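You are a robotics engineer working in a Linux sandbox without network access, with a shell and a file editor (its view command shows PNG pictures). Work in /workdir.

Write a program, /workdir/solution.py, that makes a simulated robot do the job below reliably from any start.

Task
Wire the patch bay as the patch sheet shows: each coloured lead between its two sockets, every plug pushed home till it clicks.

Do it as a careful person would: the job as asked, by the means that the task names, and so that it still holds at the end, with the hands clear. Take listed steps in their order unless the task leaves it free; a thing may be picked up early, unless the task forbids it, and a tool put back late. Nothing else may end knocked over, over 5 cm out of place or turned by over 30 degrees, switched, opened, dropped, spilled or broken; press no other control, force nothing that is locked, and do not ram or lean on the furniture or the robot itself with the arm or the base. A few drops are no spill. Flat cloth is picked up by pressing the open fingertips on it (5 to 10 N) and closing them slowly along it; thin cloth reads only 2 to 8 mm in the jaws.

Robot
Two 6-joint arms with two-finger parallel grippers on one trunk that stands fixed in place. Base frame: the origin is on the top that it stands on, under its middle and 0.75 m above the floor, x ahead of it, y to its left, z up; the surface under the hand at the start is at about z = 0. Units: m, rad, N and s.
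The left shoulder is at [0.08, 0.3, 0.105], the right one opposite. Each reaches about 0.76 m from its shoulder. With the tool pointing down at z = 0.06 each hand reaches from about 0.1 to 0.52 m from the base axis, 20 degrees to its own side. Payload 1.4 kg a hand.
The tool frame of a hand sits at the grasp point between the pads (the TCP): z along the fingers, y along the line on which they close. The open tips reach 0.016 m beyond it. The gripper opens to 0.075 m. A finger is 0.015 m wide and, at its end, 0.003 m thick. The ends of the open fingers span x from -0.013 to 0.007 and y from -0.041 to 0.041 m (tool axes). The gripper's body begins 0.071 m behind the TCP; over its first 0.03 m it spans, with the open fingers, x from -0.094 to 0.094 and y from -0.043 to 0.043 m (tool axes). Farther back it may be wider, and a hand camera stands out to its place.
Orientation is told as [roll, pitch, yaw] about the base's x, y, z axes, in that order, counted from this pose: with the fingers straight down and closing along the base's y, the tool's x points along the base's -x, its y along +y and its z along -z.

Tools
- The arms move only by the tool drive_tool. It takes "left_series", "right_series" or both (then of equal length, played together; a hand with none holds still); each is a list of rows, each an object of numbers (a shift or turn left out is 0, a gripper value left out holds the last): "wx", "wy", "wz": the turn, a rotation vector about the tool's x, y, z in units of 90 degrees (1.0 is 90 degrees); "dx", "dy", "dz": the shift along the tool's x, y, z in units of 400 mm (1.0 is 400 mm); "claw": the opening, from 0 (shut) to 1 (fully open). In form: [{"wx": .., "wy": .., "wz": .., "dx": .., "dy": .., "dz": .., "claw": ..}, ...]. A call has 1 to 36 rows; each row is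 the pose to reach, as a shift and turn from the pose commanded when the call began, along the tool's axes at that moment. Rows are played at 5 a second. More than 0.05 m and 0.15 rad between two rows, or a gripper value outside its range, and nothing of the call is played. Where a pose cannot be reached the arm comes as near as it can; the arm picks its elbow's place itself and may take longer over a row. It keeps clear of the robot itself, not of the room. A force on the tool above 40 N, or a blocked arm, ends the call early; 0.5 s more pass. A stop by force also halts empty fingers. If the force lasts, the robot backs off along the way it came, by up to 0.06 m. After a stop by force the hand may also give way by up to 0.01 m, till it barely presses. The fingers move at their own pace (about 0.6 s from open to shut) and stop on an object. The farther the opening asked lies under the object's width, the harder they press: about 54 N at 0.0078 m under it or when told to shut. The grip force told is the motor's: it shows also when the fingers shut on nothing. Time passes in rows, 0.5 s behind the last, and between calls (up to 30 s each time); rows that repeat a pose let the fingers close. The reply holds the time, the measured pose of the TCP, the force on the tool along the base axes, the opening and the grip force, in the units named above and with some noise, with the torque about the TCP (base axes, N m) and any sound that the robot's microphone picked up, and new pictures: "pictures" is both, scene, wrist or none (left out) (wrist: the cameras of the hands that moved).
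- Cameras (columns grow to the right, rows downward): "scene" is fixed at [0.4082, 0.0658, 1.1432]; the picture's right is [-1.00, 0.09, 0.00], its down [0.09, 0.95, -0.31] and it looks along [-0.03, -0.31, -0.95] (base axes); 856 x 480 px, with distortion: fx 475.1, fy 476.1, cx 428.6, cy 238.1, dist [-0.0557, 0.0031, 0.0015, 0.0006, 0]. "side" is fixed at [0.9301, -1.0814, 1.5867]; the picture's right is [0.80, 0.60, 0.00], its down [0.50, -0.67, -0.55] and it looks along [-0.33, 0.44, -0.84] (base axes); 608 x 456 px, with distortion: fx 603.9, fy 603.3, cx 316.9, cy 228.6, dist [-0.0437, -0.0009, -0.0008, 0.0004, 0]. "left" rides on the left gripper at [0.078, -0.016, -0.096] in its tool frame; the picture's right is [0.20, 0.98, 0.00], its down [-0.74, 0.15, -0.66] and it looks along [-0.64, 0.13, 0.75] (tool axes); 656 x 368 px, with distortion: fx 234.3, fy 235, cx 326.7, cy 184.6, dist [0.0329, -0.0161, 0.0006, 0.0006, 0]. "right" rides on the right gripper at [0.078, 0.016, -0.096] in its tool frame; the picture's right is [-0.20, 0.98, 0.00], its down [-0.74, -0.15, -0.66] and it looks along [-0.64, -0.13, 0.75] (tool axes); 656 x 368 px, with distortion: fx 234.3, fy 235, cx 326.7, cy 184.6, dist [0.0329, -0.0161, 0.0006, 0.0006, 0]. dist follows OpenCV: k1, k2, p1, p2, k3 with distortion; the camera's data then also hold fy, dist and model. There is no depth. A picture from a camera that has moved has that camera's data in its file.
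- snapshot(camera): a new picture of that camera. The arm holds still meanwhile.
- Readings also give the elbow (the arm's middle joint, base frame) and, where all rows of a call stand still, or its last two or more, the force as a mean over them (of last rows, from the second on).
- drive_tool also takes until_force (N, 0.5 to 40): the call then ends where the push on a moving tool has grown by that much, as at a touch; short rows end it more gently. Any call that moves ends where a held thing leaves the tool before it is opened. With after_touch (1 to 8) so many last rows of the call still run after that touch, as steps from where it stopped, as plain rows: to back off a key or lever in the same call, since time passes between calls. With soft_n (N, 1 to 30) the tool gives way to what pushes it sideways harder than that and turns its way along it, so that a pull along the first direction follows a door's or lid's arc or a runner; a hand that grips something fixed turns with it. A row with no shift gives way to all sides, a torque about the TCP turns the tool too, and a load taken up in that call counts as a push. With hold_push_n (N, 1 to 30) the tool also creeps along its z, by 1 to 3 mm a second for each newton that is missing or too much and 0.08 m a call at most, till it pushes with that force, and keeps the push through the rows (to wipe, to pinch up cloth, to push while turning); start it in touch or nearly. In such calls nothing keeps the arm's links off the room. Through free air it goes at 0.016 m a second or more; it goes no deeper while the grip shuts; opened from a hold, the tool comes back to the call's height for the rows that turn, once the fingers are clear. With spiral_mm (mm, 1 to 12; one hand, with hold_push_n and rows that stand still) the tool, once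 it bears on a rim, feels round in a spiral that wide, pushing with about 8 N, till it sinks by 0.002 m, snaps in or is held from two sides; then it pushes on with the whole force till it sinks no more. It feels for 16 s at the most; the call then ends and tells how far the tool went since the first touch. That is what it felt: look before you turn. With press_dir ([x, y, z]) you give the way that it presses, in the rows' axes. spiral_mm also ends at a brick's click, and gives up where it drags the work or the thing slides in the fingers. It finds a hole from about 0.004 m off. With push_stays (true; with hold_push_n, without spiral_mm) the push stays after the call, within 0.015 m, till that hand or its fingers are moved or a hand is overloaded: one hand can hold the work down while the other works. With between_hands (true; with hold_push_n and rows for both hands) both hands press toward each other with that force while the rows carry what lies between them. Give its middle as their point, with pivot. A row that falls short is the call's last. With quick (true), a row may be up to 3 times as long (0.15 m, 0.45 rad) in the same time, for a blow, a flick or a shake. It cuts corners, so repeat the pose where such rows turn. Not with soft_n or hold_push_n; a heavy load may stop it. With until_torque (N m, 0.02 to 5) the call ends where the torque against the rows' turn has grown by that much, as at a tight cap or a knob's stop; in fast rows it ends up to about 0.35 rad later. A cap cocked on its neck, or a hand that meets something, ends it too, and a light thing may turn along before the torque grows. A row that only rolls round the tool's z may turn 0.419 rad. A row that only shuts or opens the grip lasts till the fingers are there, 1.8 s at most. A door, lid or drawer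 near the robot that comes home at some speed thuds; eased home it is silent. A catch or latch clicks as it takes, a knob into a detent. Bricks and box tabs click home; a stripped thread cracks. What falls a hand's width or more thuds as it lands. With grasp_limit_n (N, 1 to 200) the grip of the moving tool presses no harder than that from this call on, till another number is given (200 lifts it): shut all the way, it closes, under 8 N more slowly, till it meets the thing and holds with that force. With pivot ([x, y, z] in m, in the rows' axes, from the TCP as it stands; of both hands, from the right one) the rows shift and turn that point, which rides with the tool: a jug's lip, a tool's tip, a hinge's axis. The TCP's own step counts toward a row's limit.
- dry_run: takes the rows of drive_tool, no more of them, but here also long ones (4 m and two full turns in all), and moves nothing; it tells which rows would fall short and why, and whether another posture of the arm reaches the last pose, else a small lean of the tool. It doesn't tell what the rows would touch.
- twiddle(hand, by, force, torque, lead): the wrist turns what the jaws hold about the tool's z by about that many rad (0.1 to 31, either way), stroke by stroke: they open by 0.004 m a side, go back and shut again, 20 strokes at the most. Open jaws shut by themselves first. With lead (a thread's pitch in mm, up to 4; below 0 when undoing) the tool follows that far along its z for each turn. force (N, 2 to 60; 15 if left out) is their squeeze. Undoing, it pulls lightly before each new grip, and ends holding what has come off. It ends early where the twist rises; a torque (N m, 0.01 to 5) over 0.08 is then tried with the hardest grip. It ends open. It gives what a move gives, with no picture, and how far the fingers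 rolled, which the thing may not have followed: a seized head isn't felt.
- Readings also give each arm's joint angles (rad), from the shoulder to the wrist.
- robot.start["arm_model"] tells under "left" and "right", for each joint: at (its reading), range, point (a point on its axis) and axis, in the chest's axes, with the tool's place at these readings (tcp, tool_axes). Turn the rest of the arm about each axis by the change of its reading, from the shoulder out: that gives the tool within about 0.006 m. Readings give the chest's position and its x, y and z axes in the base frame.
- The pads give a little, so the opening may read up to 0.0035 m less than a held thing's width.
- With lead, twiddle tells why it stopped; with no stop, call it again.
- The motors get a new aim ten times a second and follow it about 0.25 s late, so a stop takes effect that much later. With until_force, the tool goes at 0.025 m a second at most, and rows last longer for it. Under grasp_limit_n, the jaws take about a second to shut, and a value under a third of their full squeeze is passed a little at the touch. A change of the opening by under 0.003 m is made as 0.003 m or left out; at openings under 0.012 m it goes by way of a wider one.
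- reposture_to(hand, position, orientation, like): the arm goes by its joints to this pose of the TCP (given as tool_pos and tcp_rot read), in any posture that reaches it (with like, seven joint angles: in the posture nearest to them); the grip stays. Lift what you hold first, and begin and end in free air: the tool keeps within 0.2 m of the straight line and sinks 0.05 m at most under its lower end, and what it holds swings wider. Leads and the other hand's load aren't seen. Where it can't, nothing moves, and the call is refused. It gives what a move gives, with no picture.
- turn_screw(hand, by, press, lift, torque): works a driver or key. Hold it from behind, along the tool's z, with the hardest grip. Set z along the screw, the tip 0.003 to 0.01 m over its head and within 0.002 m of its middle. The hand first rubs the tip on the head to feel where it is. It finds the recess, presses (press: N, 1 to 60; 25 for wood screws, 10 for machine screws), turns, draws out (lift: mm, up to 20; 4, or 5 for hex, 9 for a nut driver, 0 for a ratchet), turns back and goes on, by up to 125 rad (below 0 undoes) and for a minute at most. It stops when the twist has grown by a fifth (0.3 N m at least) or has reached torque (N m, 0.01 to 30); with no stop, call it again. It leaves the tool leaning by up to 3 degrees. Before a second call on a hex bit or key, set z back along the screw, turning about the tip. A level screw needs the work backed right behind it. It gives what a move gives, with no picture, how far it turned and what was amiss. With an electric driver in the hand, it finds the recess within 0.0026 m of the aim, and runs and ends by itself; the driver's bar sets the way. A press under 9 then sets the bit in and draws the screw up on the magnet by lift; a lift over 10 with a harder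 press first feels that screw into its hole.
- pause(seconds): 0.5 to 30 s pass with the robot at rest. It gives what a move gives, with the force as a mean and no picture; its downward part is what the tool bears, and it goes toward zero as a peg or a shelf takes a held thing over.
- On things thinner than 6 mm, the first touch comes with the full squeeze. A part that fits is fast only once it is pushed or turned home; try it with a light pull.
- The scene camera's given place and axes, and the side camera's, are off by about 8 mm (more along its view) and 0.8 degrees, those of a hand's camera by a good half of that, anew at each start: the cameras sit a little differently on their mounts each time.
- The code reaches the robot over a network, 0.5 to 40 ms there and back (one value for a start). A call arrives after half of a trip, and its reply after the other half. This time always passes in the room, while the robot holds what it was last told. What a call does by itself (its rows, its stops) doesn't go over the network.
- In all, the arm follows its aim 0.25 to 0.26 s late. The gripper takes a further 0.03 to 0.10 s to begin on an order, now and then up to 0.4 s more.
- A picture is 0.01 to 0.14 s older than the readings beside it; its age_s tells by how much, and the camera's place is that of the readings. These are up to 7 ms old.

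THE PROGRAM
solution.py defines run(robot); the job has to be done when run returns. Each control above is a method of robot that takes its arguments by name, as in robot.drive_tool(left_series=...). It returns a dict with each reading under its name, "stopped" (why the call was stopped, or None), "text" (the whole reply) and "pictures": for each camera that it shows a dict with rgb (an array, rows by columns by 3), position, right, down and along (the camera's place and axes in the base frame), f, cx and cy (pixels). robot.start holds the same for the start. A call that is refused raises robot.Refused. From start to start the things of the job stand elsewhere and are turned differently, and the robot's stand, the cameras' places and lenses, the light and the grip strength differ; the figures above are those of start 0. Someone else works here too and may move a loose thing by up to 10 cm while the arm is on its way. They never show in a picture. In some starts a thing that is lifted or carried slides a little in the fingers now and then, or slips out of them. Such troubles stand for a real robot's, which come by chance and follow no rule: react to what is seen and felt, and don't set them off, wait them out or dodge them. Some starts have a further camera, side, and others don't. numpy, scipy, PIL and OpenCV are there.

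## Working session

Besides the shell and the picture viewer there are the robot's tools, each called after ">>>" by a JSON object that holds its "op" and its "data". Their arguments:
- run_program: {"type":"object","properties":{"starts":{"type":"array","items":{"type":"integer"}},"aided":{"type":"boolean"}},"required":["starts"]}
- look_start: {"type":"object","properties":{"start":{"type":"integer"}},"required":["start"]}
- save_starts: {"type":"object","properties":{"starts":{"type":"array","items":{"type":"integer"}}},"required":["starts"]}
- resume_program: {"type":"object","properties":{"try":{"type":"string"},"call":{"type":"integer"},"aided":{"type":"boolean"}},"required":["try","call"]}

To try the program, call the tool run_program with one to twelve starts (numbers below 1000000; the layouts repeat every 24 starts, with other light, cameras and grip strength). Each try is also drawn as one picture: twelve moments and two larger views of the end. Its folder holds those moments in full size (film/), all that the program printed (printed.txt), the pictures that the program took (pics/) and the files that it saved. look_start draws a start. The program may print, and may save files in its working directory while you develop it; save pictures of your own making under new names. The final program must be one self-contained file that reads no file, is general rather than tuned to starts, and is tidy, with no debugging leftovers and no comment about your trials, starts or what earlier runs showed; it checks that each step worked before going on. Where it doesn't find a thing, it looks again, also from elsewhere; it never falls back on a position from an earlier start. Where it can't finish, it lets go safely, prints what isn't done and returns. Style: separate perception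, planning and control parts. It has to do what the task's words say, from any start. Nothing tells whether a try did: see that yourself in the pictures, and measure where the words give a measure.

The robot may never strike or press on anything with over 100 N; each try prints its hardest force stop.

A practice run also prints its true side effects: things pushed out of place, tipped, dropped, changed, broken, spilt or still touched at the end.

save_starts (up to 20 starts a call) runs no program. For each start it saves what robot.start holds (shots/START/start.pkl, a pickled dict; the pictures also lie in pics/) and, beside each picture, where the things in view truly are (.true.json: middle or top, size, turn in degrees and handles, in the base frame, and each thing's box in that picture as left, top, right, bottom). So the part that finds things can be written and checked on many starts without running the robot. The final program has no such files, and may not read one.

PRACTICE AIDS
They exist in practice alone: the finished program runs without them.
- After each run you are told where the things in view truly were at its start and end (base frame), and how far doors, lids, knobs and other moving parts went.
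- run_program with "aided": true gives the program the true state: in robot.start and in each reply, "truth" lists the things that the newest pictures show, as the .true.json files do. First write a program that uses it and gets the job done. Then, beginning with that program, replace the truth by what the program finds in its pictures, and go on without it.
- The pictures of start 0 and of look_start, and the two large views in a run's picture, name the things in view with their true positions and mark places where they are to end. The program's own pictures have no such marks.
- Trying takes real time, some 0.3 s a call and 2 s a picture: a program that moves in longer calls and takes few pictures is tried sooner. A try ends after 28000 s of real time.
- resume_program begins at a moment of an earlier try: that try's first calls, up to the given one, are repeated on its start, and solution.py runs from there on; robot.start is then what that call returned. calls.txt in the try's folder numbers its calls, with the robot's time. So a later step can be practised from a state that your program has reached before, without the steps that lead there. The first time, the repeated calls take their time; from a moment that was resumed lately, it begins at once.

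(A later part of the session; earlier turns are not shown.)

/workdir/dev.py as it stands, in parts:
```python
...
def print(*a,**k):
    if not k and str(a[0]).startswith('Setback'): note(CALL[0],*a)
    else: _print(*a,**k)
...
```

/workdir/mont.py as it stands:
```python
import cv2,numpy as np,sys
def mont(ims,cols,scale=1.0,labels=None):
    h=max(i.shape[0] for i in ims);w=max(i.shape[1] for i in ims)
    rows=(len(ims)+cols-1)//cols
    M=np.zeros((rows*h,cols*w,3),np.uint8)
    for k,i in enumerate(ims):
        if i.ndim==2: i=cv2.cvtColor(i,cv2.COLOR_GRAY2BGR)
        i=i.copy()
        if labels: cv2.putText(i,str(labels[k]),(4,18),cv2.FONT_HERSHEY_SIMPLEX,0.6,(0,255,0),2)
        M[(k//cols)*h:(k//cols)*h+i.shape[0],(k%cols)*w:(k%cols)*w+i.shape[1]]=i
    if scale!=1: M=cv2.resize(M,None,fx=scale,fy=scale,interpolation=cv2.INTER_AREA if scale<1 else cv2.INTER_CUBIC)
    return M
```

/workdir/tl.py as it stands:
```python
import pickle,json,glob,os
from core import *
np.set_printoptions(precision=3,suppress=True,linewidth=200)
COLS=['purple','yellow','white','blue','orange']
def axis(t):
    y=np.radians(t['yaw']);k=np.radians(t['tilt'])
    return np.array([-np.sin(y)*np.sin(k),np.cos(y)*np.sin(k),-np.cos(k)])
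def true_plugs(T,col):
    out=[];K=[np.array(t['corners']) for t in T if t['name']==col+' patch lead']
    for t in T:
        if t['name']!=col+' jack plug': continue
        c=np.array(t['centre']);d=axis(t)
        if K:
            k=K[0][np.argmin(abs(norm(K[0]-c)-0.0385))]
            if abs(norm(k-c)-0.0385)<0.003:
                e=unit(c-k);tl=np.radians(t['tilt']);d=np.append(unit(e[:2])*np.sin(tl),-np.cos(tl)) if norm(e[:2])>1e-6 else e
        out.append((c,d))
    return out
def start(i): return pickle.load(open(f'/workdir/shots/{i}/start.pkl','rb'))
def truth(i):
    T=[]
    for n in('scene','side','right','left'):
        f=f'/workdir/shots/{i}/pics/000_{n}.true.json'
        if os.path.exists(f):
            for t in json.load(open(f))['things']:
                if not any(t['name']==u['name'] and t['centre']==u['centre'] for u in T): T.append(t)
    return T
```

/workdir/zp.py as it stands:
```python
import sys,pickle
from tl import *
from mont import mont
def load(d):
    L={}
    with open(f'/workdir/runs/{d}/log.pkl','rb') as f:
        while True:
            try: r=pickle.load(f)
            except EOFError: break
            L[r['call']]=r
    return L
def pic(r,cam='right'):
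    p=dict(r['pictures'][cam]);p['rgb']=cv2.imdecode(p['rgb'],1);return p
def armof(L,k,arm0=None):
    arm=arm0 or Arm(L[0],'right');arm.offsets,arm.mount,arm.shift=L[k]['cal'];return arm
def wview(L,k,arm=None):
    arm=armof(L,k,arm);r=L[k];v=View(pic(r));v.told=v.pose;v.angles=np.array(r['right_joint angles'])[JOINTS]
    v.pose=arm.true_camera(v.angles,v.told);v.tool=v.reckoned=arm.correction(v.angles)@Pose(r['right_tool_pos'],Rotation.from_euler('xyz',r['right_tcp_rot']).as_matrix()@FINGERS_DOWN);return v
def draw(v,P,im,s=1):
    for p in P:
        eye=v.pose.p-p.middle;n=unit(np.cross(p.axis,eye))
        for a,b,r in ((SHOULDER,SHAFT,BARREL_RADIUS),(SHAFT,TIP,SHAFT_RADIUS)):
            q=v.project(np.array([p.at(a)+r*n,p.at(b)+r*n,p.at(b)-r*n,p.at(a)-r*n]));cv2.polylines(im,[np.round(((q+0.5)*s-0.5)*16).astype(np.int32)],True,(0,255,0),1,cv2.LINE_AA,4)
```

>>> {"op": "run_program", "data": {"starts": [7200,7201,7202,7203,7204,7205,7206,7207,7208,7209,7210,7211]}}

```text
start 7200: the program ran to its end; ended at 759 s after 470 calls; force stops 0; side effects: none; picture: runs/060_start7200/film.png
truly, at the start (base frame, m): purple patch lead middle [0.471, -0.582, 0.0]; purple jack plug middle [0.386, -0.638, 0.007], turned 109.0 degrees; purple jack plug middle [0.37, -0.593, 0.007], turned 109.0 degrees; yellow patch lead middle [0.346, -0.536, 0.004]; yellow jack plug middle [0.245, -0.524, 0.007], turned 69.0 degrees; yellow jack plug middle [0.262, -0.479, 0.007], turned 70.0 degrees; white patch lead middle [0.282, -0.039, 0.004]; white jack plug middle [0.205, -0.106, 0.007], turned 118.0 degrees; white jack plug middle [0.183, -0.064, 0.007], turned 118.0 degrees; blue patch lead middle [0.397, 0.014, 0.004]; blue jack plug middle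 [0.295, 0.008, 0.007], turned 80.0 degrees; blue jack plug middle [0.304, 0.055, 0.007], turned 79.0 degrees; orange patch lead middle [0.285, 0.09, 0.004]; orange jack plug middle [0.183, 0.075, 0.007], turned 83.0 degrees; orange jack plug middle [0.189, 0.122, 0.007], turned 83.0 degrees; patch sheet middle [0.11, -0.58, 0.107], turned 89.0 degrees
truly, at the end (base frame, m): purple patch lead middle [0.301, -0.21, 0.151]; purple jack plug middle [0.271, -0.226, 0.054], turned 49.0 degrees; purple jack plug middle [0.309, -0.183, 0.054], turned 53.0 degrees; yellow patch lead middle [0.299, -0.383, 0.151]; yellow jack plug middle [0.271, -0.397, 0.054], turned 42.0 degrees; yellow jack plug middle [0.309, -0.355, 0.054], turned 27.0 degrees; white patch lead middle [0.3, -0.201, 0.15]; white jack plug middle [0.271, -0.183, 0.054], turned 18.0 degrees; white jack plug middle [0.309, -0.225, 0.054], turned 46.0 degrees; blue patch lead middle [0.28, -0.379, 0.115]; blue jack plug middle [0.271, -0.312, 0.054], turned 84.0 degrees; blue jack plug middle [0.309, -0.397, 0.054], turned 29.0 degrees; orange patch lead middle [0.297, -0.262, 0.151]; orange jack plug middle [0.271, -0.269, 0.054], turned 72.0 degrees; orange jack plug middle [0.309, -0.268, 0.054], turned 53.0 degrees; burnt valve middle [0.2, 0.48, 0.044], turned 90.0 degrees
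Done: every plug is home in its socket.

start 7201: the program ran to its end; ended at 672 s after 409 calls; force stops 0; side effects: none; picture: runs/060_start7201/film.png
truly, at the start (base frame, m): purple patch lead middle [0.362, -0.632, 0.004]; purple jack plug middle [0.261, -0.62, 0.007], turned 69.0 degrees; purple jack plug middle [0.278, -0.575, 0.007], turned 70.0 degrees; yellow patch lead middle [0.37, -0.487, 0.004]; yellow jack plug middle [0.271, -0.512, 0.007], turned 91.0 degrees; yellow jack plug middle [0.271, -0.464, 0.007], turned 91.0 degrees; white patch lead middle [0.248, -0.136, 0.005]; white jack plug middle [0.145, -0.153, 0.007], turned 74.0 degrees; white jack plug middle [0.158, -0.107, 0.007], turned 74.0 degrees; blue patch lead middle [0.333, -0.076, 0.004]; blue jack plug middle [0.239, -0.035, 0.007], turned 52.0 degrees; blue jack plug middle [0.269, 0.003, 0.007], turned 52.0 degrees; orange patch lead middle [0.306, 0.097, 0.004]; orange jack plug middle [0.204, 0.092, 0.007], turned 79.0 degrees; orange jack plug middle [0.213, 0.139, 0.007], turned 79.0 degrees; burnt valve middle [0.2, 0.48, 0.044], turned 90.0 degrees
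truly, at the end (base frame, m): purple patch lead middle [0.305, -0.214, 0.149]; purple jack plug middle [0.271, -0.226, 0.054], turned 46.0 degrees; purple jack plug middle [0.309, -0.183, 0.054], turned 46.0 degrees; yellow patch lead middle [0.297, -0.382, 0.152]; yellow jack plug middle [0.271, -0.397, 0.054], turned 31.0 degrees; yellow jack plug middle [0.309, -0.355, 0.054], turned 27.0 degrees; white patch lead middle [0.32, -0.201, 0.14]; white jack plug middle [0.271, -0.183, 0.054], turned 14.0 degrees; white jack plug middle [0.309, -0.225, 0.054], turned 40.0 degrees; blue patch lead middle [0.304, -0.35, 0.145]; blue jack plug middle [0.271, -0.312, 0.054], turned 34.0 degrees; blue jack plug middle [0.309, -0.397, 0.054], turned 28.0 degrees; orange patch lead middle [0.296, -0.264, 0.152]; orange jack plug middle [0.271, -0.269, 0.054], turned 64.0 degrees; orange jack plug middle [0.309, -0.268, 0.054], turned 49.0 degrees; burnt valve middle [0.2, 0.48, 0.044], turned 90.0 degrees
Done: every plug is home in its socket.

start 7202: the program ran to its end; ended at 694 s after 433 calls; force stops 0; side effects: none; picture: runs/060_start7202/film.png
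truly, at the start (base frame, m): purple patch lead middle [0.359, -0.622, 0.004]; purple jack plug middle [0.257, -0.633, 0.007], turned 83.0 degrees; purple jack plug middle [0.264, -0.585, 0.007], turned 83.0 degrees; yellow patch lead middle [0.321, -0.505, 0.004]; yellow jack plug middle [0.222, -0.528, 0.007], turned 90.0 degrees; yellow jack plug middle [0.223, -0.48, 0.007], turned 90.0 degrees; white patch lead middle [0.474, -0.066, 0.0]; white jack plug middle [0.373, -0.08, 0.007], turned 85.0 degrees; white jack plug middle [0.378, -0.032, 0.007], turned 85.0 degrees; blue patch lead middle [0.467, 0.006, 0.0]; blue jack plug middle [0.368, 0.028, 0.007], turned 64.0 degrees; blue jack plug middle [0.389, 0.071, 0.007], turned 64.0 degrees; orange patch lead middle [0.356, 0.11, 0.004]; orange jack plug middle [0.252, 0.116, 0.007], turned 67.0 degrees; orange jack plug middle [0.271, 0.161, 0.007], turned 67.0 degrees; burnt valve middle [0.2, 0.48, 0.044], turned 90.0 degrees
truly, at the end (base frame, m): purple patch lead middle [0.295, -0.214, 0.151]; purple jack plug middle [0.271, -0.226, 0.054], turned 47.0 degrees; purple jack plug middle [0.309, -0.182, 0.054], turned 46.0 degrees; yellow patch lead middle [0.301, -0.385, 0.15]; yellow jack plug middle [0.271, -0.398, 0.054], turned 39.0 degrees; yellow jack plug middle [0.309, -0.354, 0.054], turned 29.0 degrees; white patch lead middle [0.301, -0.201, 0.149]; white jack plug middle [0.271, -0.183, 0.054], turned 20.0 degrees; white jack plug middle [0.309, -0.225, 0.054], turned 50.0 degrees; blue patch lead middle [0.3, -0.354, 0.147]; blue jack plug middle [0.271, -0.312, 0.054], turned 43.0 degrees; blue jack plug middle [0.309, -0.397, 0.054], turned 27.0 degrees; orange patch lead middle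 [0.309, -0.265, 0.148]; orange jack plug middle [0.271, -0.269, 0.054], turned 65.0 degrees; orange jack plug middle [0.309, -0.269, 0.054], turned 48.0 degrees; burnt valve middle [0.2, 0.48, 0.044], turned 90.0 degrees
Done: every plug is home in its socket.

start 7203: the program ran to its end; ended at 703 s after 423 calls; force stops 0; side effects: none; picture: runs/060_start7203/film.png
truly, at the start (base frame, m): purple patch lead middle [0.356, -0.571, 0.004]; purple jack plug middle [0.274, -0.632, 0.007], turned 113.0 degrees; purple jack plug middle [0.255, -0.588, 0.007], turned 113.0 degrees; yellow patch lead middle [0.376, -0.507, 0.004]; yellow jack plug middle [0.277, -0.53, 0.007], turned 90.0 degrees; yellow jack plug middle [0.277, -0.482, 0.007], turned 90.0 degrees; white patch lead middle [0.388, -0.021, 0.004]; white jack plug middle [0.311, -0.088, 0.007], turned 119.0 degrees; white jack plug middle [0.294, -0.056, 0.007], turned 125.0 degrees; blue patch lead middle [0.242, -0.037, 0.004]; blue jack plug middle [0.176, -0.114, 0.007], turned 126.0 degrees; blue jack plug middle [0.149, -0.075, 0.007], turned 125.0 degrees; orange patch lead middle [0.391, 0.172, 0.004]; orange jack plug middle [0.311, 0.109, 0.007], turned 115.0 degrees; orange jack plug middle [0.291, 0.153, 0.007], turned 115.0 degrees; burnt valve middle [0.2, 0.48, 0.044], turned 90.0 degrees
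truly, at the end (base frame, m): purple patch lead middle [0.302, -0.211, 0.15]; purple jack plug middle [0.271, -0.226, 0.054], turned 44.0 degrees; purple jack plug middle [0.309, -0.183, 0.054], turned 49.0 degrees; yellow patch lead middle [0.302, -0.373, 0.142]; yellow jack plug middle [0.271, -0.398, 0.054], turned 29.0 degrees; yellow jack plug middle [0.309, -0.354, 0.054], turned 34.0 degrees; white patch lead middle [0.301, -0.201, 0.15]; white jack plug middle [0.271, -0.183, 0.054], turned 18.0 degrees; white jack plug middle [0.309, -0.225, 0.054], turned 45.0 degrees; blue patch lead middle [0.295, -0.359, 0.14]; blue jack plug middle [0.271, -0.311, 0.054], turned 44.0 degrees; blue jack plug middle [0.309, -0.397, 0.054], turned 33.0 degrees; orange patch lead middle [0.297, -0.266, 0.151]; orange jack plug middle [0.271, -0.269, 0.054], turned 68.0 degrees; orange jack plug middle [0.309, -0.268, 0.054], turned 53.0 degrees; burnt valve middle [0.2, 0.48, 0.044], turned 90.0 degrees
Done: every plug is home in its socket.

start 7204: the program ran to its end; ended at 748 s after 457 calls; force stops 0; side effects: none; picture: runs/060_start7204/film.png
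truly, at the start (base frame, m): purple patch lead middle [0.463, -0.58, 0.002]; purple jack plug middle [0.369, -0.619, 0.007], turned 99.0 degrees; purple jack plug middle [0.361, -0.571, 0.007], turned 99.0 degrees; yellow patch lead middle [0.42, -0.49, 0.004]; yellow jack plug middle [0.323, -0.523, 0.007], turned 95.0 degrees; yellow jack plug middle [0.319, -0.475, 0.007], turned 95.0 degrees; white patch lead middle [0.246, -0.036, 0.009]; white jack plug middle [0.175, -0.109, 0.007], turned 122.0 degrees; white jack plug middle [0.15, -0.068, 0.007], turned 122.0 degrees; blue patch lead middle [0.386, -0.038, 0.004]; blue jack plug middle [0.288, -0.011, 0.007], turned 61.0 degrees; blue jack plug middle [0.311, 0.031, 0.007], turned 61.0 degrees; orange patch lead middle [0.423, 0.121, 0.004]; orange jack plug middle [0.327, 0.087, 0.007], turned 96.0 degrees; orange jack plug middle [0.322, 0.134, 0.007], turned 96.0 degrees; patch sheet middle [0.096, -0.593, 0.107], turned 95.0 degrees
truly, at the end (base frame, m): purple patch lead middle [0.302, -0.212, 0.15]; purple jack plug middle [0.271, -0.226, 0.054], turned 39.0 degrees; purple jack plug middle [0.309, -0.183, 0.054], turned 51.0 degrees; yellow patch lead middle [0.3, -0.382, 0.151]; yellow jack plug middle [0.271, -0.397, 0.054], turned 40.0 degrees; yellow jack plug middle [0.309, -0.355, 0.054], turned 25.0 degrees; white patch lead middle [0.295, -0.194, 0.144]; white jack plug middle [0.271, -0.183, 0.054], turned 22.0 degrees; white jack plug middle [0.309, -0.225, 0.054], turned 54.0 degrees; blue patch lead middle [0.279, -0.381, 0.112]; blue jack plug middle [0.271, -0.312, 0.054], turned 87.0 degrees; blue jack plug middle [0.309, -0.397, 0.054], turned 21.0 degrees; orange patch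 lead middle [0.296, -0.264, 0.152]; orange jack plug middle [0.271, -0.269, 0.054], turned 61.0 degrees; orange jack plug middle [0.309, -0.268, 0.054], turned 44.0 degrees; burnt valve middle [0.2, 0.48, 0.044], turned 90.0 degrees
Done: every plug is home in its socket.

start 7205: the program ran to its end; ended at 719 s after 430 calls; force stops 0; side effects: none; picture: runs/060_start7205/film.png
truly, at the start (base frame, m): purple patch lead middle [0.329, -0.576, 0.004]; purple jack plug middle [0.242, -0.63, 0.007], turned 108.0 degrees; purple jack plug middle [0.227, -0.585, 0.007], turned 108.0 degrees; yellow patch lead middle [0.282, -0.45, 0.005]; yellow jack plug middle [0.191, -0.489, 0.007], turned 105.0 degrees; yellow jack plug middle [0.179, -0.443, 0.007], turned 105.0 degrees; white patch lead middle [0.268, -0.108, 0.004]; white jack plug middle [0.166, -0.084, 0.007], turned 57.0 degrees; white jack plug middle [0.193, -0.044, 0.007], turned 57.0 degrees; blue patch lead middle [0.346, 0.04, 0.004]; blue jack plug middle [0.245, 0.027, 0.007], turned 84.0 degrees; blue jack plug middle [0.25, 0.075, 0.007], turned 84.0 degrees; orange patch lead middle [0.45, 0.084, 0.003]; orange jack plug middle [0.35, 0.098, 0.007], turned 69.0 degrees; orange jack plug middle [0.367, 0.143, 0.007], turned 69.0 degrees; burnt valve middle [0.2, 0.48, 0.044], turned 90.0 degrees
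truly, at the end (base frame, m): purple patch lead middle [0.302, -0.211, 0.151]; purple jack plug middle [0.271, -0.226, 0.054], turned 50.0 degrees; purple jack plug middle [0.309, -0.183, 0.054], turned 45.0 degrees; yellow patch lead middle [0.292, -0.392, 0.15]; yellow jack plug middle [0.271, -0.397, 0.054], turned 46.0 degrees; yellow jack plug middle [0.309, -0.354, 0.054], turned 38.0 degrees; white patch lead middle [0.305, -0.205, 0.149]; white jack plug middle [0.271, -0.183, 0.054], turned 22.0 degrees; white jack plug middle [0.309, -0.225, 0.054], turned 45.0 degrees; blue patch lead middle [0.297, -0.362, 0.145]; blue jack plug middle [0.271, -0.312, 0.054], turned 44.0 degrees; blue jack plug middle [0.309, -0.397, 0.054], turned 33.0 degrees; orange patch lead middle [0.299, -0.269, 0.151]; orange jack plug middle [0.271, -0.269, 0.054], turned 64.0 degrees; orange jack plug middle [0.309, -0.268, 0.054], turned 25.0 degrees; burnt valve middle [0.2, 0.48, 0.044], turned 90.0 degrees
Done: every plug is home in its socket.

start 7206: the program ran to its end; ended at 668 s after 419 calls; force stops 0; side effects: none; picture: runs/060_start7206/film.png
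truly, at the start (base frame, m): purple patch lead middle [0.472, -0.614, 0.0]; purple jack plug middle [0.37, -0.615, 0.007], turned 77.0 degrees; purple jack plug middle [0.381, -0.568, 0.007], turned 77.0 degrees; yellow patch lead middle [0.28, -0.46, 0.004]; yellow jack plug middle [0.184, -0.493, 0.007], turned 96.0 degrees; yellow jack plug middle [0.179, -0.446, 0.007], turned 96.0 degrees; white patch lead middle [0.283, -0.069, 0.004]; white jack plug middle [0.188, -0.105, 0.007], turned 98.0 degrees; white jack plug middle [0.181, -0.058, 0.007], turned 98.0 degrees; blue patch lead middle [0.335, 0.035, 0.004]; blue jack plug middle [0.244, -0.01, 0.007], turned 102.0 degrees; blue jack plug middle [0.234, 0.037, 0.007], turned 102.0 degrees; orange patch lead middle [0.439, 0.111, 0.004]; orange jack plug middle [0.34, 0.086, 0.007], turned 90.0 degrees; orange jack plug middle [0.34, 0.134, 0.007], turned 90.0 degrees; patch sheet middle [0.047, -0.565, 0.107], turned 89.0 degrees
truly, at the end (base frame, m): purple patch lead middle [0.3, -0.209, 0.151]; purple jack plug middle [0.271, -0.226, 0.054], turned 44.0 degrees; purple jack plug middle [0.309, -0.183, 0.054], turned 50.0 degrees; yellow patch lead middle [0.298, -0.383, 0.151]; yellow jack plug middle [0.271, -0.398, 0.054], turned 33.0 degrees; yellow jack plug middle [0.309, -0.355, 0.054], turned 26.0 degrees; white patch lead middle [0.301, -0.203, 0.15]; white jack plug middle [0.271, -0.183, 0.054], turned 16.0 degrees; white jack plug middle [0.309, -0.225, 0.054], turned 47.0 degrees; blue patch lead middle [0.304, -0.351, 0.145]; blue jack plug middle [0.271, -0.312, 0.054], turned 42.0 degrees; blue jack plug middle [0.309, -0.397, 0.054], turned 35.0 degrees; orange patch lead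 middle [0.295, -0.264, 0.152]; orange jack plug middle [0.271, -0.269, 0.055], turned 67.0 degrees; orange jack plug middle [0.309, -0.268, 0.054], turned 51.0 degrees; thumb nut middle [0.248, 0.604, 0.134], turned 90.0 degrees
Done: every plug is home in its socket.

start 7207: the program ran to its end; ended at 1609 s after 875 calls; force stops 2, the hardest at 40 N; side effects: none; picture: runs/060_start7207/film.png
truly, at the start (base frame, m): purple patch lead middle [0.394, -0.646, 0.004]; purple jack plug middle [0.294, -0.627, 0.007], turned 66.0 degrees; purple jack plug middle [0.314, -0.583, 0.007], turned 66.0 degrees; yellow patch lead middle [0.297, -0.539, 0.004]; yellow jack plug middle [0.198, -0.512, 0.007], turned 60.0 degrees; yellow jack plug middle [0.222, -0.471, 0.007], turned 60.0 degrees; white patch lead middle [0.231, -0.197, 0.049]; white jack plug middle [0.171, -0.209, 0.007], turned 83.0 degrees; white jack plug middle [0.177, -0.162, 0.007], turned 83.0 degrees; blue patch lead middle [0.311, 0.051, 0.004]; blue jack plug middle [0.231, -0.013, 0.007], turned 115.0 degrees; blue jack plug middle [0.211, 0.031, 0.007], turned 115.0 degrees; orange patch lead middle [0.381, 0.134, 0.004]; orange jack plug middle [0.28, 0.146, 0.007], turned 70.0 degrees; orange jack plug middle [0.297, 0.191, 0.007], turned 70.0 degrees; burnt valve middle [0.2, 0.48, 0.044], turned 90.0 degrees
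truly, at the end (base frame, m): purple patch lead middle [0.297, -0.206, 0.152]; purple jack plug middle [0.271, -0.225, 0.054], turned 42.0 degrees; purple jack plug middle [0.309, -0.183, 0.054], turned 44.0 degrees; yellow patch lead middle [0.304, -0.381, 0.149]; yellow jack plug middle [0.271, -0.397, 0.054], turned 31.0 degrees; yellow jack plug middle [0.309, -0.354, 0.054], turned 27.0 degrees; white patch lead middle [0.228, -0.297, 0.024]; white jack plug middle [0.229, -0.238, 0.007], turned 10.0 degrees; white jack plug middle [0.201, -0.25, 0.014], turned 90.0 degrees; blue patch lead middle [0.304, -0.351, 0.145]; blue jack plug middle [0.271, -0.312, 0.054], turned 37.0 degrees; blue jack plug middle [0.309, -0.397, 0.054], turned 34.0 degrees; orange patch lead middle [0.298, -0.269, 0.152]; orange jack plug middle [0.271, -0.269, 0.054], turned 46.0 degrees; orange jack plug middle [0.309, -0.268, 0.054], turned 52.0 degrees; thumb nut middle [0.248, 0.604, 0.134], turned 90.0 degrees
Setback: the white lead would not stand on the bay
Setback: the white lead would not stand on the bay
Setback: the white lead could not be picked up
Setback: the white plug slipped from the fingers
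Setback: the white lead was not found on the table
Setback: the orange plug could not be taken out of its socket
Setback: the orange plug could not be taken out of its socket
Not done: the leads that aren't home are white.

start 7208: the program ran to its end; ended at 757 s after 461 calls; force stops 0; side effects: none; picture: runs/060_start7208/film.png
truly, at the start (base frame, m): purple patch lead middle [0.423, -0.526, 0.004]; purple jack plug middle [0.334, -0.576, 0.007], turned 106.0 degrees; purple jack plug middle [0.321, -0.53, 0.007], turned 106.0 degrees; yellow patch lead middle [0.382, -0.435, 0.004]; yellow jack plug middle [0.286, -0.469, 0.007], turned 96.0 degrees; yellow jack plug middle [0.281, -0.421, 0.007], turned 96.0 degrees; white patch lead middle [0.275, -0.068, 0.004]; white jack plug middle [0.175, -0.087, 0.007], turned 88.0 degrees; white jack plug middle [0.177, -0.04, 0.007], turned 88.0 degrees; blue patch lead middle [0.367, 0.101, 0.004]; blue jack plug middle [0.281, 0.046, 0.007], turned 108.0 degrees; blue jack plug middle [0.266, 0.092, 0.007], turned 108.0 degrees; orange patch lead middle [0.381, 0.198, 0.004]; orange jack plug middle [0.287, 0.159, 0.007], turned 99.0 degrees; orange jack plug middle [0.279, 0.207, 0.007], turned 99.0 degrees; patch sheet middle [0.102, -0.546, 0.107], turned 89.0 degrees
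truly, at the end (base frame, m): purple patch lead middle [0.3, -0.159, 0.151]; purple jack plug middle [0.271, -0.176, 0.054], turned 47.0 degrees; purple jack plug middle [0.309, -0.133, 0.054], turned 55.0 degrees; yellow patch lead middle [0.301, -0.33, 0.15]; yellow jack plug middle [0.271, -0.347, 0.054], turned 32.0 degrees; yellow jack plug middle [0.309, -0.304, 0.054], turned 31.0 degrees; white patch lead middle [0.27, -0.189, 0.117]; white jack plug middle [0.271, -0.132, 0.054], turned 34.0 degrees; white jack plug middle [0.309, -0.175, 0.054], turned 40.0 degrees; blue patch lead middle [0.3, -0.309, 0.142]; blue jack plug middle [0.271, -0.261, 0.054], turned 54.0 degrees; blue jack plug middle [0.309, -0.347, 0.054], turned 34.0 degrees; orange patch lead middle [0.298, -0.22, 0.152]; orange jack plug middle [0.271, -0.219, 0.054], turned 58.0 degrees; orange jack plug middle [0.309, -0.218, 0.054], turned 48.0 degrees; burnt valve middle [0.2, 0.53, 0.044], turned 90.0 degrees
Done: every plug is home in its socket.

start 7209: the program ran to its end; ended at 721 s after 420 calls; force stops 0; side effects: none; picture: runs/060_start7209/film.png
truly, at the start (base frame, m): purple patch lead middle [0.414, -0.637, 0.004]; purple jack plug middle [0.312, -0.631, 0.007], turned 73.0 degrees; purple jack plug middle [0.326, -0.585, 0.007], turned 73.0 degrees; yellow patch lead middle [0.399, -0.537, 0.004]; yellow jack plug middle [0.297, -0.536, 0.007], turned 76.0 degrees; yellow jack plug middle [0.309, -0.489, 0.007], turned 76.0 degrees; white patch lead middle [0.243, -0.118, 0.004]; white jack plug middle [0.146, -0.148, 0.007], turned 94.0 degrees; white jack plug middle [0.143, -0.1, 0.007], turned 94.0 degrees; blue patch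 lead middle [0.245, 0.027, 0.004]; blue jack plug middle [0.145, 0.007, 0.007], turned 88.0 degrees; blue jack plug middle [0.147, 0.055, 0.007], turned 88.0 degrees; orange patch lead middle [0.319, 0.161, 0.004]; orange jack plug middle [0.218, 0.148, 0.007], turned 84.0 degrees; orange jack plug middle [0.223, 0.196, 0.007], turned 84.0 degrees; patch sheet middle [0.075, -0.59, 0.107], turned 75.0 degrees
truly, at the end (base frame, m): purple patch lead middle [0.301, -0.211, 0.15]; purple jack plug middle [0.271, -0.226, 0.054], turned 39.0 degrees; purple jack plug middle [0.309, -0.183, 0.054], turned 54.0 degrees; yellow patch lead middle [0.297, -0.382, 0.152]; yellow jack plug middle [0.271, -0.398, 0.054], turned 37.0 degrees; yellow jack plug middle [0.309, -0.355, 0.054], turned 27.0 degrees; white patch lead middle [0.3, -0.202, 0.15]; white jack plug middle [0.271, -0.183, 0.054], turned 29.0 degrees; white jack plug middle [0.309, -0.225, 0.054], turned 53.0 degrees; blue patch lead middle [0.301, -0.354, 0.147]; blue jack plug middle [0.271, -0.312, 0.054], turned 38.0 degrees; blue jack plug middle [0.309, -0.397, 0.054], turned 30.0 degrees; orange patch lead middle [0.296, -0.264, 0.152]; orange jack plug middle [0.271, -0.269, 0.054], turned 59.0 degrees; orange jack plug middle [0.309, -0.268, 0.054], turned 46.0 degrees; burnt valve middle [0.2, 0.48, 0.044], turned 90.0 degrees
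Done: every plug is home in its socket.

start 7210: the program ran to its end; ended at 919 s after 564 calls; force stops 1, the hardest at 42 N; side effects: none; picture: runs/060_start7210/film.png
truly, at the start (base frame, m): purple patch lead middle [0.383, -0.62, 0.004]; purple jack plug middle [0.281, -0.622, 0.007], turned 77.0 degrees; purple jack plug middle [0.291, -0.575, 0.007], turned 78.0 degrees; yellow patch lead middle [0.384, -0.521, 0.004]; yellow jack plug middle [0.283, -0.522, 0.007], turned 77.0 degrees; yellow jack plug middle [0.293, -0.476, 0.007], turned 77.0 degrees; white patch lead middle [0.287, -0.116, 0.004]; white jack plug middle [0.186, -0.129, 0.007], turned 85.0 degrees; white jack plug middle [0.191, -0.082, 0.007], turned 84.0 degrees; blue patch lead middle [0.328, 0.054, 0.004]; blue jack plug middle [0.232, 0.022, 0.007], turned 95.0 degrees; blue jack plug middle [0.228, 0.07, 0.007], turned 95.0 degrees; orange patch lead middle [0.383, 0.215, 0.004]; orange jack plug middle [0.311, 0.144, 0.007], turned 121.0 degrees; orange jack plug middle [0.286, 0.185, 0.007], turned 121.0 degrees; patch sheet middle [0.048, -0.55, 0.107], turned 78.0 degrees
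truly, at the end (base frame, m): purple patch lead middle [0.299, -0.208, 0.151]; purple jack plug middle [0.271, -0.226, 0.054], turned 46.0 degrees; purple jack plug middle [0.309, -0.182, 0.054], turned 48.0 degrees; yellow patch lead middle [0.303, -0.361, 0.156]; yellow jack plug middle [0.27, -0.355, 0.066], turned 45.0 degrees; yellow jack plug middle [0.309, -0.354, 0.054], turned 18.0 degrees; white patch lead middle [0.274, -0.241, 0.1]; white jack plug middle [0.271, -0.182, 0.054], turned 21.0 degrees; white jack plug middle [0.309, -0.225, 0.054], turned 35.0 degrees; blue patch lead middle [0.309, -0.404, 0.153]; blue jack plug middle [0.271, -0.398, 0.066], turned 51.0 degrees; blue jack plug middle [0.309, -0.397, 0.054], turned 37.0 degrees; orange patch lead middle [0.293, -0.305, 0.133]; orange jack plug middle [0.292, -0.248, 0.061], turned 52.0 degrees; orange jack plug middle [0.309, -0.269, 0.054], turned 54.0 degrees; amplifier leaflet middle [0.006, 0.66, 0.133], turned 90.0 degrees
Setback: one of the orange plugs would not go home
Setback: one of the orange plugs would not go home
Setback: one of the orange plugs would not go home
Setback: one of the orange plugs would not go home
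Setback: one of the orange plugs would not go home
Setback: one of the orange plugs would not go home
Not done: the leads that aren't home are yellow, orange, blue.

start 7211: the program ran to its end; ended at 723 s after 435 calls; force stops 0; side effects: none; picture: runs/060_start7211/film.png
truly, at the start (base frame, m): purple patch lead middle [0.384, -0.579, 0.004]; purple jack plug middle [0.291, -0.619, 0.007], turned 100.0 degrees; purple jack plug middle [0.282, -0.572, 0.007], turned 100.0 degrees; yellow patch lead middle [0.371, -0.48, 0.004]; yellow jack plug middle [0.276, -0.518, 0.007], turned 98.0 degrees; yellow jack plug middle [0.269, -0.47, 0.007], turned 98.0 degrees; white patch lead middle [0.384, -0.075, 0.004]; white jack plug middle [0.282, -0.079, 0.007], turned 79.0 degrees; white jack plug middle [0.291, -0.032, 0.007], turned 79.0 degrees; blue patch lead middle [0.24, -0.056, 0.009]; blue jack plug middle [0.144, -0.031, 0.007], turned 64.0 degrees; blue jack plug middle [0.165, 0.012, 0.007], turned 64.0 degrees; orange patch lead middle [0.413, 0.056, 0.004]; orange jack plug middle [0.315, 0.028, 0.007], turned 93.0 degrees; orange jack plug middle [0.313, 0.076, 0.007], turned 93.0 degrees; burnt valve middle [0.2, 0.48, 0.044], turned 90.0 degrees
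truly, at the end (base frame, m): purple patch lead middle [0.3, -0.209, 0.151]; purple jack plug middle [0.271, -0.226, 0.054], turned 49.0 degrees; purple jack plug middle [0.309, -0.183, 0.054], turned 51.0 degrees; yellow patch lead middle [0.296, -0.367, 0.14]; yellow jack plug middle [0.271, -0.398, 0.054], turned 38.0 degrees; yellow jack plug middle [0.309, -0.355, 0.054], turned 19.0 degrees; white patch lead middle [0.301, -0.203, 0.15]; white jack plug middle [0.271, -0.183, 0.054], turned 21.0 degrees; white jack plug middle [0.309, -0.225, 0.054], turned 38.0 degrees; blue patch lead middle [0.279, -0.36, 0.132]; blue jack plug middle [0.271, -0.311, 0.054], turned 61.0 degrees; blue jack plug middle [0.309, -0.397, 0.054], turned 31.0 degrees; orange patch lead middle [0.297, -0.266, 0.152]; orange jack plug middle [0.271, -0.269, 0.054], turned 62.0 degrees; orange jack plug middle [0.309, -0.268, 0.054], turned 36.0 degrees; burnt valve middle [0.2, 0.48, 0.044], turned 90.0 degrees
Done: every plug is home in its socket.
```

```bash
cd /workdir; ls runs/060_start7210 | head; ls runs/060_start7210/pics | wc -l; head -3 runs/060_start7210/calls.txt | cut -c1-300; grep -n -i "stop" runs/060_start7210/calls.txt | cut -c1-300 | head; cat src/65_wiring.py
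```

```text
calls.txt
film
film.png
pics
printed.txt
solution.py
502
1 1.4 s drive_tool
2 2.3 s drive_tool
3 2.3 s snapshot
# =============================================================================
# Planning: the order of the work, and moves over the bay
# =============================================================================

ROW = 6
USUAL_HEADING = -44.0


def parking_of(wiring):
    """For each colour, in the order of the work, the near socket from which its lead crosses no other."""
    return {colour: number for number, colour in enumerate(sorted(wiring, key=lambda colour: max(wiring[colour])))}


def due_for_pressing(wiring, filled, number):
    """Whether the plug in a socket is where it belongs, and its cable spans no plug that has yet to be moved.

    The hand bends a cable down when it presses from above, and that would bar the way to such a plug.
    """
    first, last = sorted(socket % ROW for socket in wiring[filled[number]])
    spanned = [other for other in filled if first < other % ROW < last and other not in wiring[filled[other]]]
    return number in wiring[filled[number]] and (number >= ROW or not spanned)


def next_step(wiring, filled, home, left_out):
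    """What to do next, as (verb, colour, sockets), or None when all is done but the leads that are left out.

    A lead can't be lowered across another one. So all leads are first set in side by side, each with one
    plug in its far socket, and then the near plugs, which the hand gets at freely, change places.
    """
    seated = Counter(filled.values())
    for number, colour in filled.items():
        if seated[colour] == 1:
            return "retrieve", colour, (number,)
    for number, colour in filled.items():
        if number not in home and due_for_pressing(wiring, filled, number):
            return "press", colour, (number,)
        if number >= ROW and number not in wiring[colour]:
            return "shift", colour, (number, max(wiring[colour]))
    for colour, park in parking_of(wiring).items():
        if not seated[colour] and colour not in left_out:
            return "bring", colour, (park, max(wiring[colour]))
    astray = [number for number in sorted(filled, reverse=True) if number not in wiring[filled[number]]]
    spare = [number for number in range(ROW) if number not in filled]
    for number in astray:
        if min(wiring[filled[number]]) in spare:
            return "shift", filled[number], (number, min(wiring[filled[number]]))
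    return ("shift", filled[astray[0]], (astray[0], spare[0])) if astray else None


def best_heading(room, place, taken):
    """The heading near the usual one that holds an upright plug at a place clear of the room and the taken sockets."""
    headings = np.arange(-62.0, -9.0, 2.0)
    clear = room.clearance(tool_at(PAD, place * [1, 1, 0] + 0.1 * UP, headings, 53.0))
    others = room.holes[list(taken)] - place
    behind, aside = -ahead(headings) @ others.T, abs(ahead(headings + 90) @ others.T)
    half_width = np.interp(behind, [-0.012, 0.05, 0.06], [0.01, 0.027, 0.045])
    apart = np.hypot(np.maximum(aside - half_width, 0), np.maximum(-behind - 0.012, 0)) - BARREL_RADIUS
    merit = np.minimum(clear, 0.015) + np.minimum(apart.min(axis=1, initial=1.0), 0.016) - 0.00015 * abs(headings - USUAL_HEADING)
    return headings[merit.argmax()]


def descending(room, held, place, heading):
    """Poses that lower the held plug toward a place on the bay. In the last the hand nods, to show where its partner's tip is."""
    low, pivot = tool_at(held.tip, place + 0.035 * UP, heading, upright_tilt(held)), held.at(-0.06)
    high = carrying(room, low, held, place, (place[2] + 0.125, place[2] + 0.175, CARRY_HEIGHT))
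    return [*high[::-1], low, tool_at(pivot, low.to_world(pivot) - 0.007 * UP, heading, upright_tilt(held) - 12)]


def within_play(room, place, hole):
    """The place, or the nearest from which the held plug can be moved over the hole and the arm isn't cramped."""
    place = hole + (place - hole) * min(1, 0.06 / norm(place - hole))
    return place + max(0, -0.045 - room.bay.to_own(place)[0]) * room.bay.R[:, 0]


def rests_in(plug, hole):
    return norm((plug.tip - hole)[:2]) < 0.006 and plug.tip[2] < hole[2] - 0.002


def within_lean(plug, most):
    """Whether a standing plug leans no more than that. One whose tip is caught in a socket may lean farther."""
    return plug.lean < most + 18 * (plug.tip[2] < BAY_HEIGHT - 0.002)


def will_stand(plug, hole, partner, misses):
    """Whether a plug that was to drop into the hole can be left so. After some misses it may stand upright, clear of its partner."""
    return rests_in(plug, hole) or plug.lean < 4 * (misses - 1) and norm((plug.at(GRIP_PLACE) - partner)[:2]) > 0.028


def landing_shift(plug, hole):
    """How far to move a lead whose plug has missed the hole. A tip that meets the socket's nut slides off it outward."""
    miss = (hole - plug.tip) * [1, 1, 0]
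    return miss * np.interp(norm(miss), [0.011, 0.025], [0.62, 0.95])


def ahead_of(plug, hole, heading):
    """By how many degrees a standing plug lies ahead of abreast with the hole, and to which side of it."""
    apart = plug.at(GRIP_PLACE) - hole
    aside = apart @ ahead(heading + 90)
    return np.degrees(np.arctan2(apart @ ahead(heading), abs(aside))), np.sign(aside)


def facing_heading(room, plug, hole, heading):
    """The heading near the given one from which the hand meets the loop between a standing plug and a hole squarely enough.

    Else the leading edge of a finger runs into the loop. None if the arm can't turn so far.
    """
    skew, side = ahead_of(plug, hole, heading)
    turns = np.arange(0.0, 61.0, 3.0)
    turns = turns[skew - turns < 33]
    poses = tool_at(PAD, plug.at(GRIP_PLACE) - 0.02 * ahead(heading - side * turns), heading - side * turns, 50.0)
    best = room.choose(poses, abs(skew - turns - 15) / 10, 0.004, 0.03)
    return None if best is None else heading - side * turns[best]


def likeliest_hole(misses):
    """Where to try a plug next, (ahead, left) of the hole as it is seen, when it has met the top at these places.

    The hand's camera judges poorly how far ahead the plug's tip is.
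    """
    places = grid_of(np.arange(-12, 13), np.arange(-6, 7)) * 0.0005

    def caught(tries):
        return np.exp(-(norm(places - tries[:, None]) / 0.0016) ** 4)
    chance = np.exp(-0.5 * np.square(norm(places / [0.0028, 0.0011]))) * np.prod(1 - 0.9 * caught(np.reshape(misses, (-1, 2))), axis=0)
    return places[(caught(places) @ chance).argmax()]


def square_way(start, goal, heading):
    """Poses from the start to the goal that go sideways while they are farthest back along the heading."""
    along = (goal.to_world(PAD) - start.to_world(PAD)) @ ahead(heading)
    corner = goal.shifted(-along * ahead(heading)) if along > 0 else start.shifted(along * ahead(heading))
    return [start, corner, goal] if abs(along) > 0.008 else [start, goal]


def leans_of(plug, heading):
    """By how many degrees a standing plug's boot leans ahead, and to the right."""
    return np.degrees([np.arctan2(-plug.axis @ ahead(heading), -plug.axis[2]), np.arcsin(plug.axis @ ahead(heading + 90))])


def grasp_pose(plug, heading):
    """The pose that takes a standing plug by its barrel from behind, with the hand as far from its cable as may be."""
    forward, sideways = leans_of(plug, heading)
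    tilt = np.clip(52 - forward, min(38, 59 - forward), 56)
    roll = np.sign(sideways) * np.clip(abs(sideways) - 12, 0, 22)
    R = attitude(heading, tilt)
    R = turn(np.radians(roll) * (R @ [-np.cos(np.radians(tilt + forward)), 0, np.sin(np.radians(tilt + forward))])) @ R
    return Pose.placing(PAD - [0, 0, 0.005], plug.at(GRIP_PLACE), R)


def stance_near(room, point, place, heading, tilt):
    """The reachable, clear pose that comes nearest to having that point of the tool at the place, so turned."""
    tries = grid_of(np.arange(0, 37, 4.0), np.arange(-12, 37, 4.0), np.arange(-24, 25, 3.0))
    poses = tool_at(point, place + tries[:, :1] / 1000 * ahead(heading), heading + tries[:, 1], tilt + tries[:, 2])
    return room.best_of(poses, abs(tries) @ [1.0, 0.8, 0.7] / 6, 0.002)


def way_round(room, start, goal, taken):
    """Places for a plug's tip from over one near socket toward another, round the taken ones between them."""
    holes = room.holes[[start, goal]]
    if not any(min(start, goal) < number < max(start, goal) for number in taken):
        return []
    out = -0.032 * room.bay.R[:, 0] + 0.05 * UP
    return [holes[0] + share * (holes[1] - holes[0]) + out for share in (0.15, 0.5, 0.85)] + [holes[1] + 0.03 * UP]


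def lookouts(room):
    """Poses between the robot and the bay, clear of the loops, from which the hand's camera sees the plugs."""
    return [stance_near(room, PAD, room.bay.to_world([-0.09, aside, height]), heading, 35.0)
            for aside, height, heading in ((-0.08, 0.13, -15.0), (0.0, 0.14, -10.0), (0.09, 0.11, -10.0))]
```

View /workdir/runs/060_start7210/film.png

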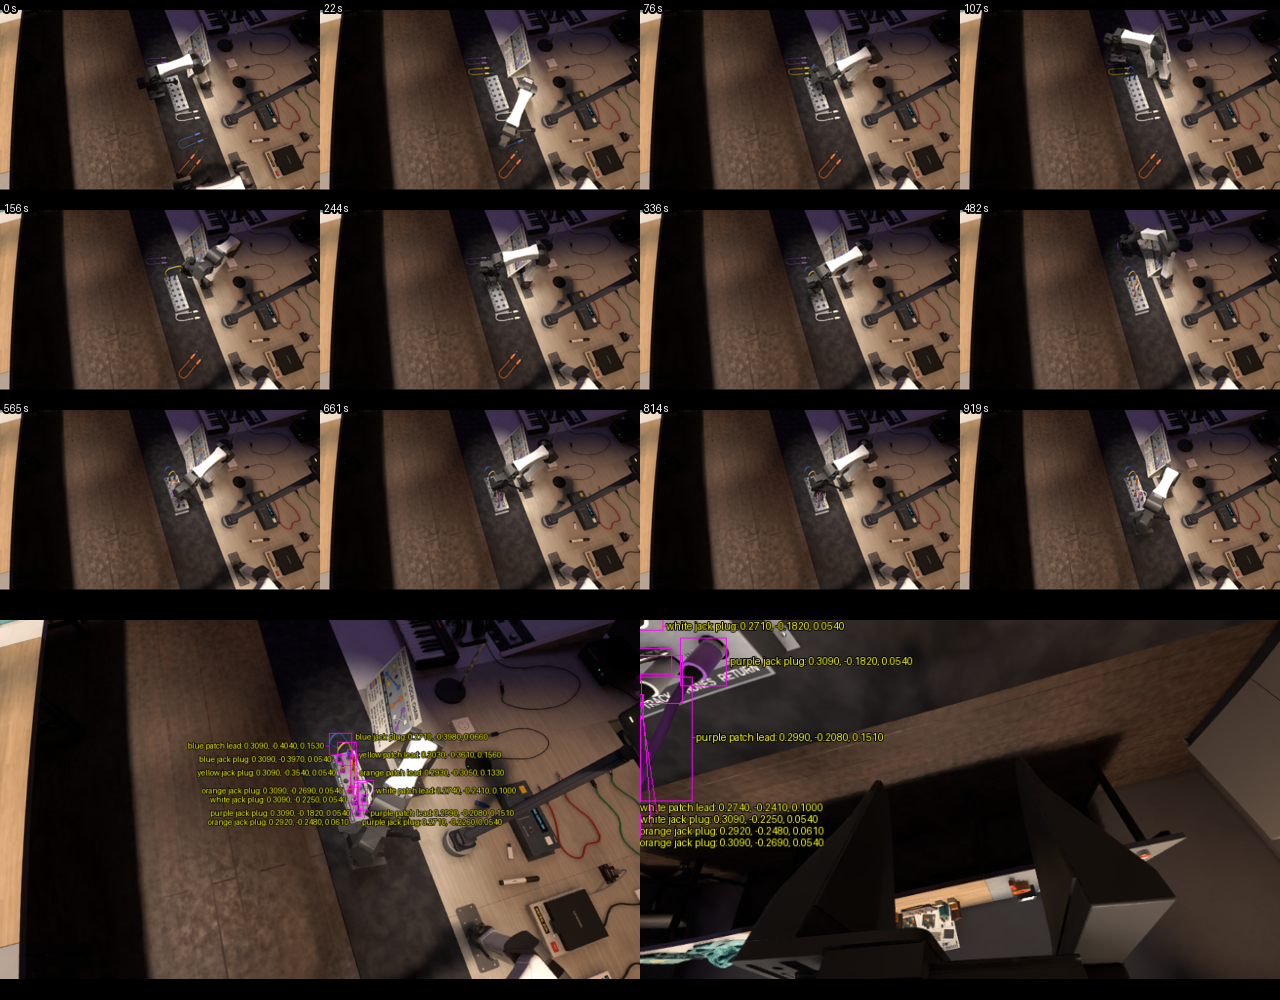

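```bash
cd /workdir; ls runs/060_start7210/pics | tail -8; cat > pf.py <<'EOF'
# pf.py run from to [step] -> v/a.png from the pics folder of a final run
import sys,glob,cv2,numpy as np,json,re
from zp import mont
d=sys.argv[1];fs=sorted(glob.glob(f'runs/{d}/pics/*_right.png'),key=lambda f:int(f.split('/')[-1].split('_')[0]))
if ',' in sys.argv[2]: 
    ks=list(map(int,sys.argv[2].strip(',').split(',')));fs=[f for f in fs if int(f.split('/')[-1].split('_')[0]) in ks];st=1
else:
    a,b=int(sys.argv[2]),int(sys.argv[3]);st=int(sys.argv[4]) if len(sys.argv)>4 else 1
    fs=[f for f in fs if a<=int(f.split('/')[-1].split('_')[0])<=b][::st]
ims=[];lab=[]
for f in fs:
    im=cv2.imread(f)[::-1,::-1][40:,150:550];ims.append((255*(im/255.)**0.6).astype(np.uint8));lab.append(f.split('/')[-1].split('_')[0])
cv2.imwrite('v/a.png',mont(ims,min(len(ims),4),1,lab));print(len(ims))
EOF
cat runs/060_start7210/pics/$(ls runs/060_start7210/pics | tail -2 | head -1); echo; python3 - <<'EOF'
import glob,json
for f in sorted(glob.glob('/workdir/runs/060_start7210/pics/*_right.json'))[-100:]:
    j=json.load(open(f));print(f.split('/')[-1][:3],[round(x*1000) for x in j['position']],end='; ')
EOF
```

```text
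605_right.json
605_right.png
612_right.json
612_right.png
614_right.json
614_right.png
616_right.json
616_right.png
{"position": [0.0915, -0.1596, 0.2163], "right": [0.3923, 0.9171, 0.07], "down": [0.3671, -0.2259, 0.9023], "along": [0.8434, -0.3283, -0.4253], "f": 234.3, "cx": 326.7, "cy": 184.6, "fy": 235.0, "dist": [0.0329, -0.0161, 0.0006, 0.0006, 0], "model": "radial", "age_s": 0.037}
428 [179, -215, 170]; 429 [182, -215, 170]; 430 [181, -214, 170]; 431 [179, -214, 171]; 433 [177, -214, 173]; 434 [181, -214, 172]; 436 [180, -215, 172]; 438 [181, -214, 172]; 443 [181, -215, 179]; 444 [180, -215, 179]; 446 [179, -216, 178]; 447 [179, -216, 178]; 448 [178, -214, 179]; 450 [179, -213, 180]; 452 [179, -213, 180]; 454 [180, -216, 178]; 455 [179, -215, 178]; 456 [180, -214, 180]; 458 [180, -212, 180]; 459 [180, -214, 180]; 461 [180, -214, 180]; 463 [180, -215, 180]; 470 [180, -215, 178]; 471 [180, -216, 179]; 473 [180, -216, 178]; 474 [178, -216, 179]; 475 [178, -214, 179]; 477 [178, -213, 179]; 478 [179, -213, 180]; 480 [180, -214, 180]; 482 [179, -216, 178]; 483 [179, -215, 179]; 484 [181, -214, 180]; 486 [181, -213, 181]; 487 [180, -214, 181]; 489 [180, -214, 180]; 491 [180, -214, 181]; 498 [180, -215, 178]; 499 [180, -216, 179]; 501 [179, -217, 178]; 502 [178, -215, 178]; 503 [179, -214, 180]; 505 [180, -213, 180]; 506 [180, -214, 180]; 508 [180, -214, 181]; 509 [179, -216, 178]; 510 [179, -215, 178]; 512 [180, -214, 180]; 514 [181, -212, 181]; 515 [180, -213, 180]; 517 [180, -214, 180]; 519 [180, -214, 180]; 526 [181, -215, 178]; 527 [180, -216, 179]; 529 [179, -216, 179]; 530 [178, -216, 178]; 531 [178, -215, 179]; 533 [179, -213, 179]; 535 [179, -212, 180]; 536 [178, -216, 177]; 537 [180, -215, 178]; 538 [180, -214, 180]; 540 [181, -212, 180]; 541 [180, -213, 180];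 544 [180, -213, 180]; 546 [180, -214, 180]; 553 [180, -216, 178]; 554 [179, -215, 178]; 556 [180, -216, 177]; 557 [177, -216, 179]; 558 [180, -214, 180]; 560 [181, -213, 181]; 561 [180, -214, 181]; 563 [180, -214, 181]; 564 [179, -216, 178]; 565 [180, -216, 178]; 566 [180, -214, 181]; 568 [181, -213, 181]; 569 [179, -214, 181]; 571 [180, -214, 180]; 574 [180, -213, 180]; 580 [85, -317, 216]; 582 [83, -247, 222]; 584 [92, -160, 215]; 587 [180, -215, 179]; 589 [180, -216, 177]; 590 [178, -216, 178]; 591 [178, -216, 180]; 593 [180, -214, 180]; 595 [180, -215, 181]; 596 [178, -216, 178]; 597 [179, -216, 179]; 598 [180, -214, 180]; 600 [181, -213, 180]; 601 [180, -214, 180]; 603 [180, -214, 180]; 605 [180, -214, 180]; 612 [84, -317, 216]; 614 [83, -247, 223]; 616 [92, -160, 216]; 
```

```bash
cd /workdir; python3 pf.py 060_start7210 396 430
```

```text
13
```

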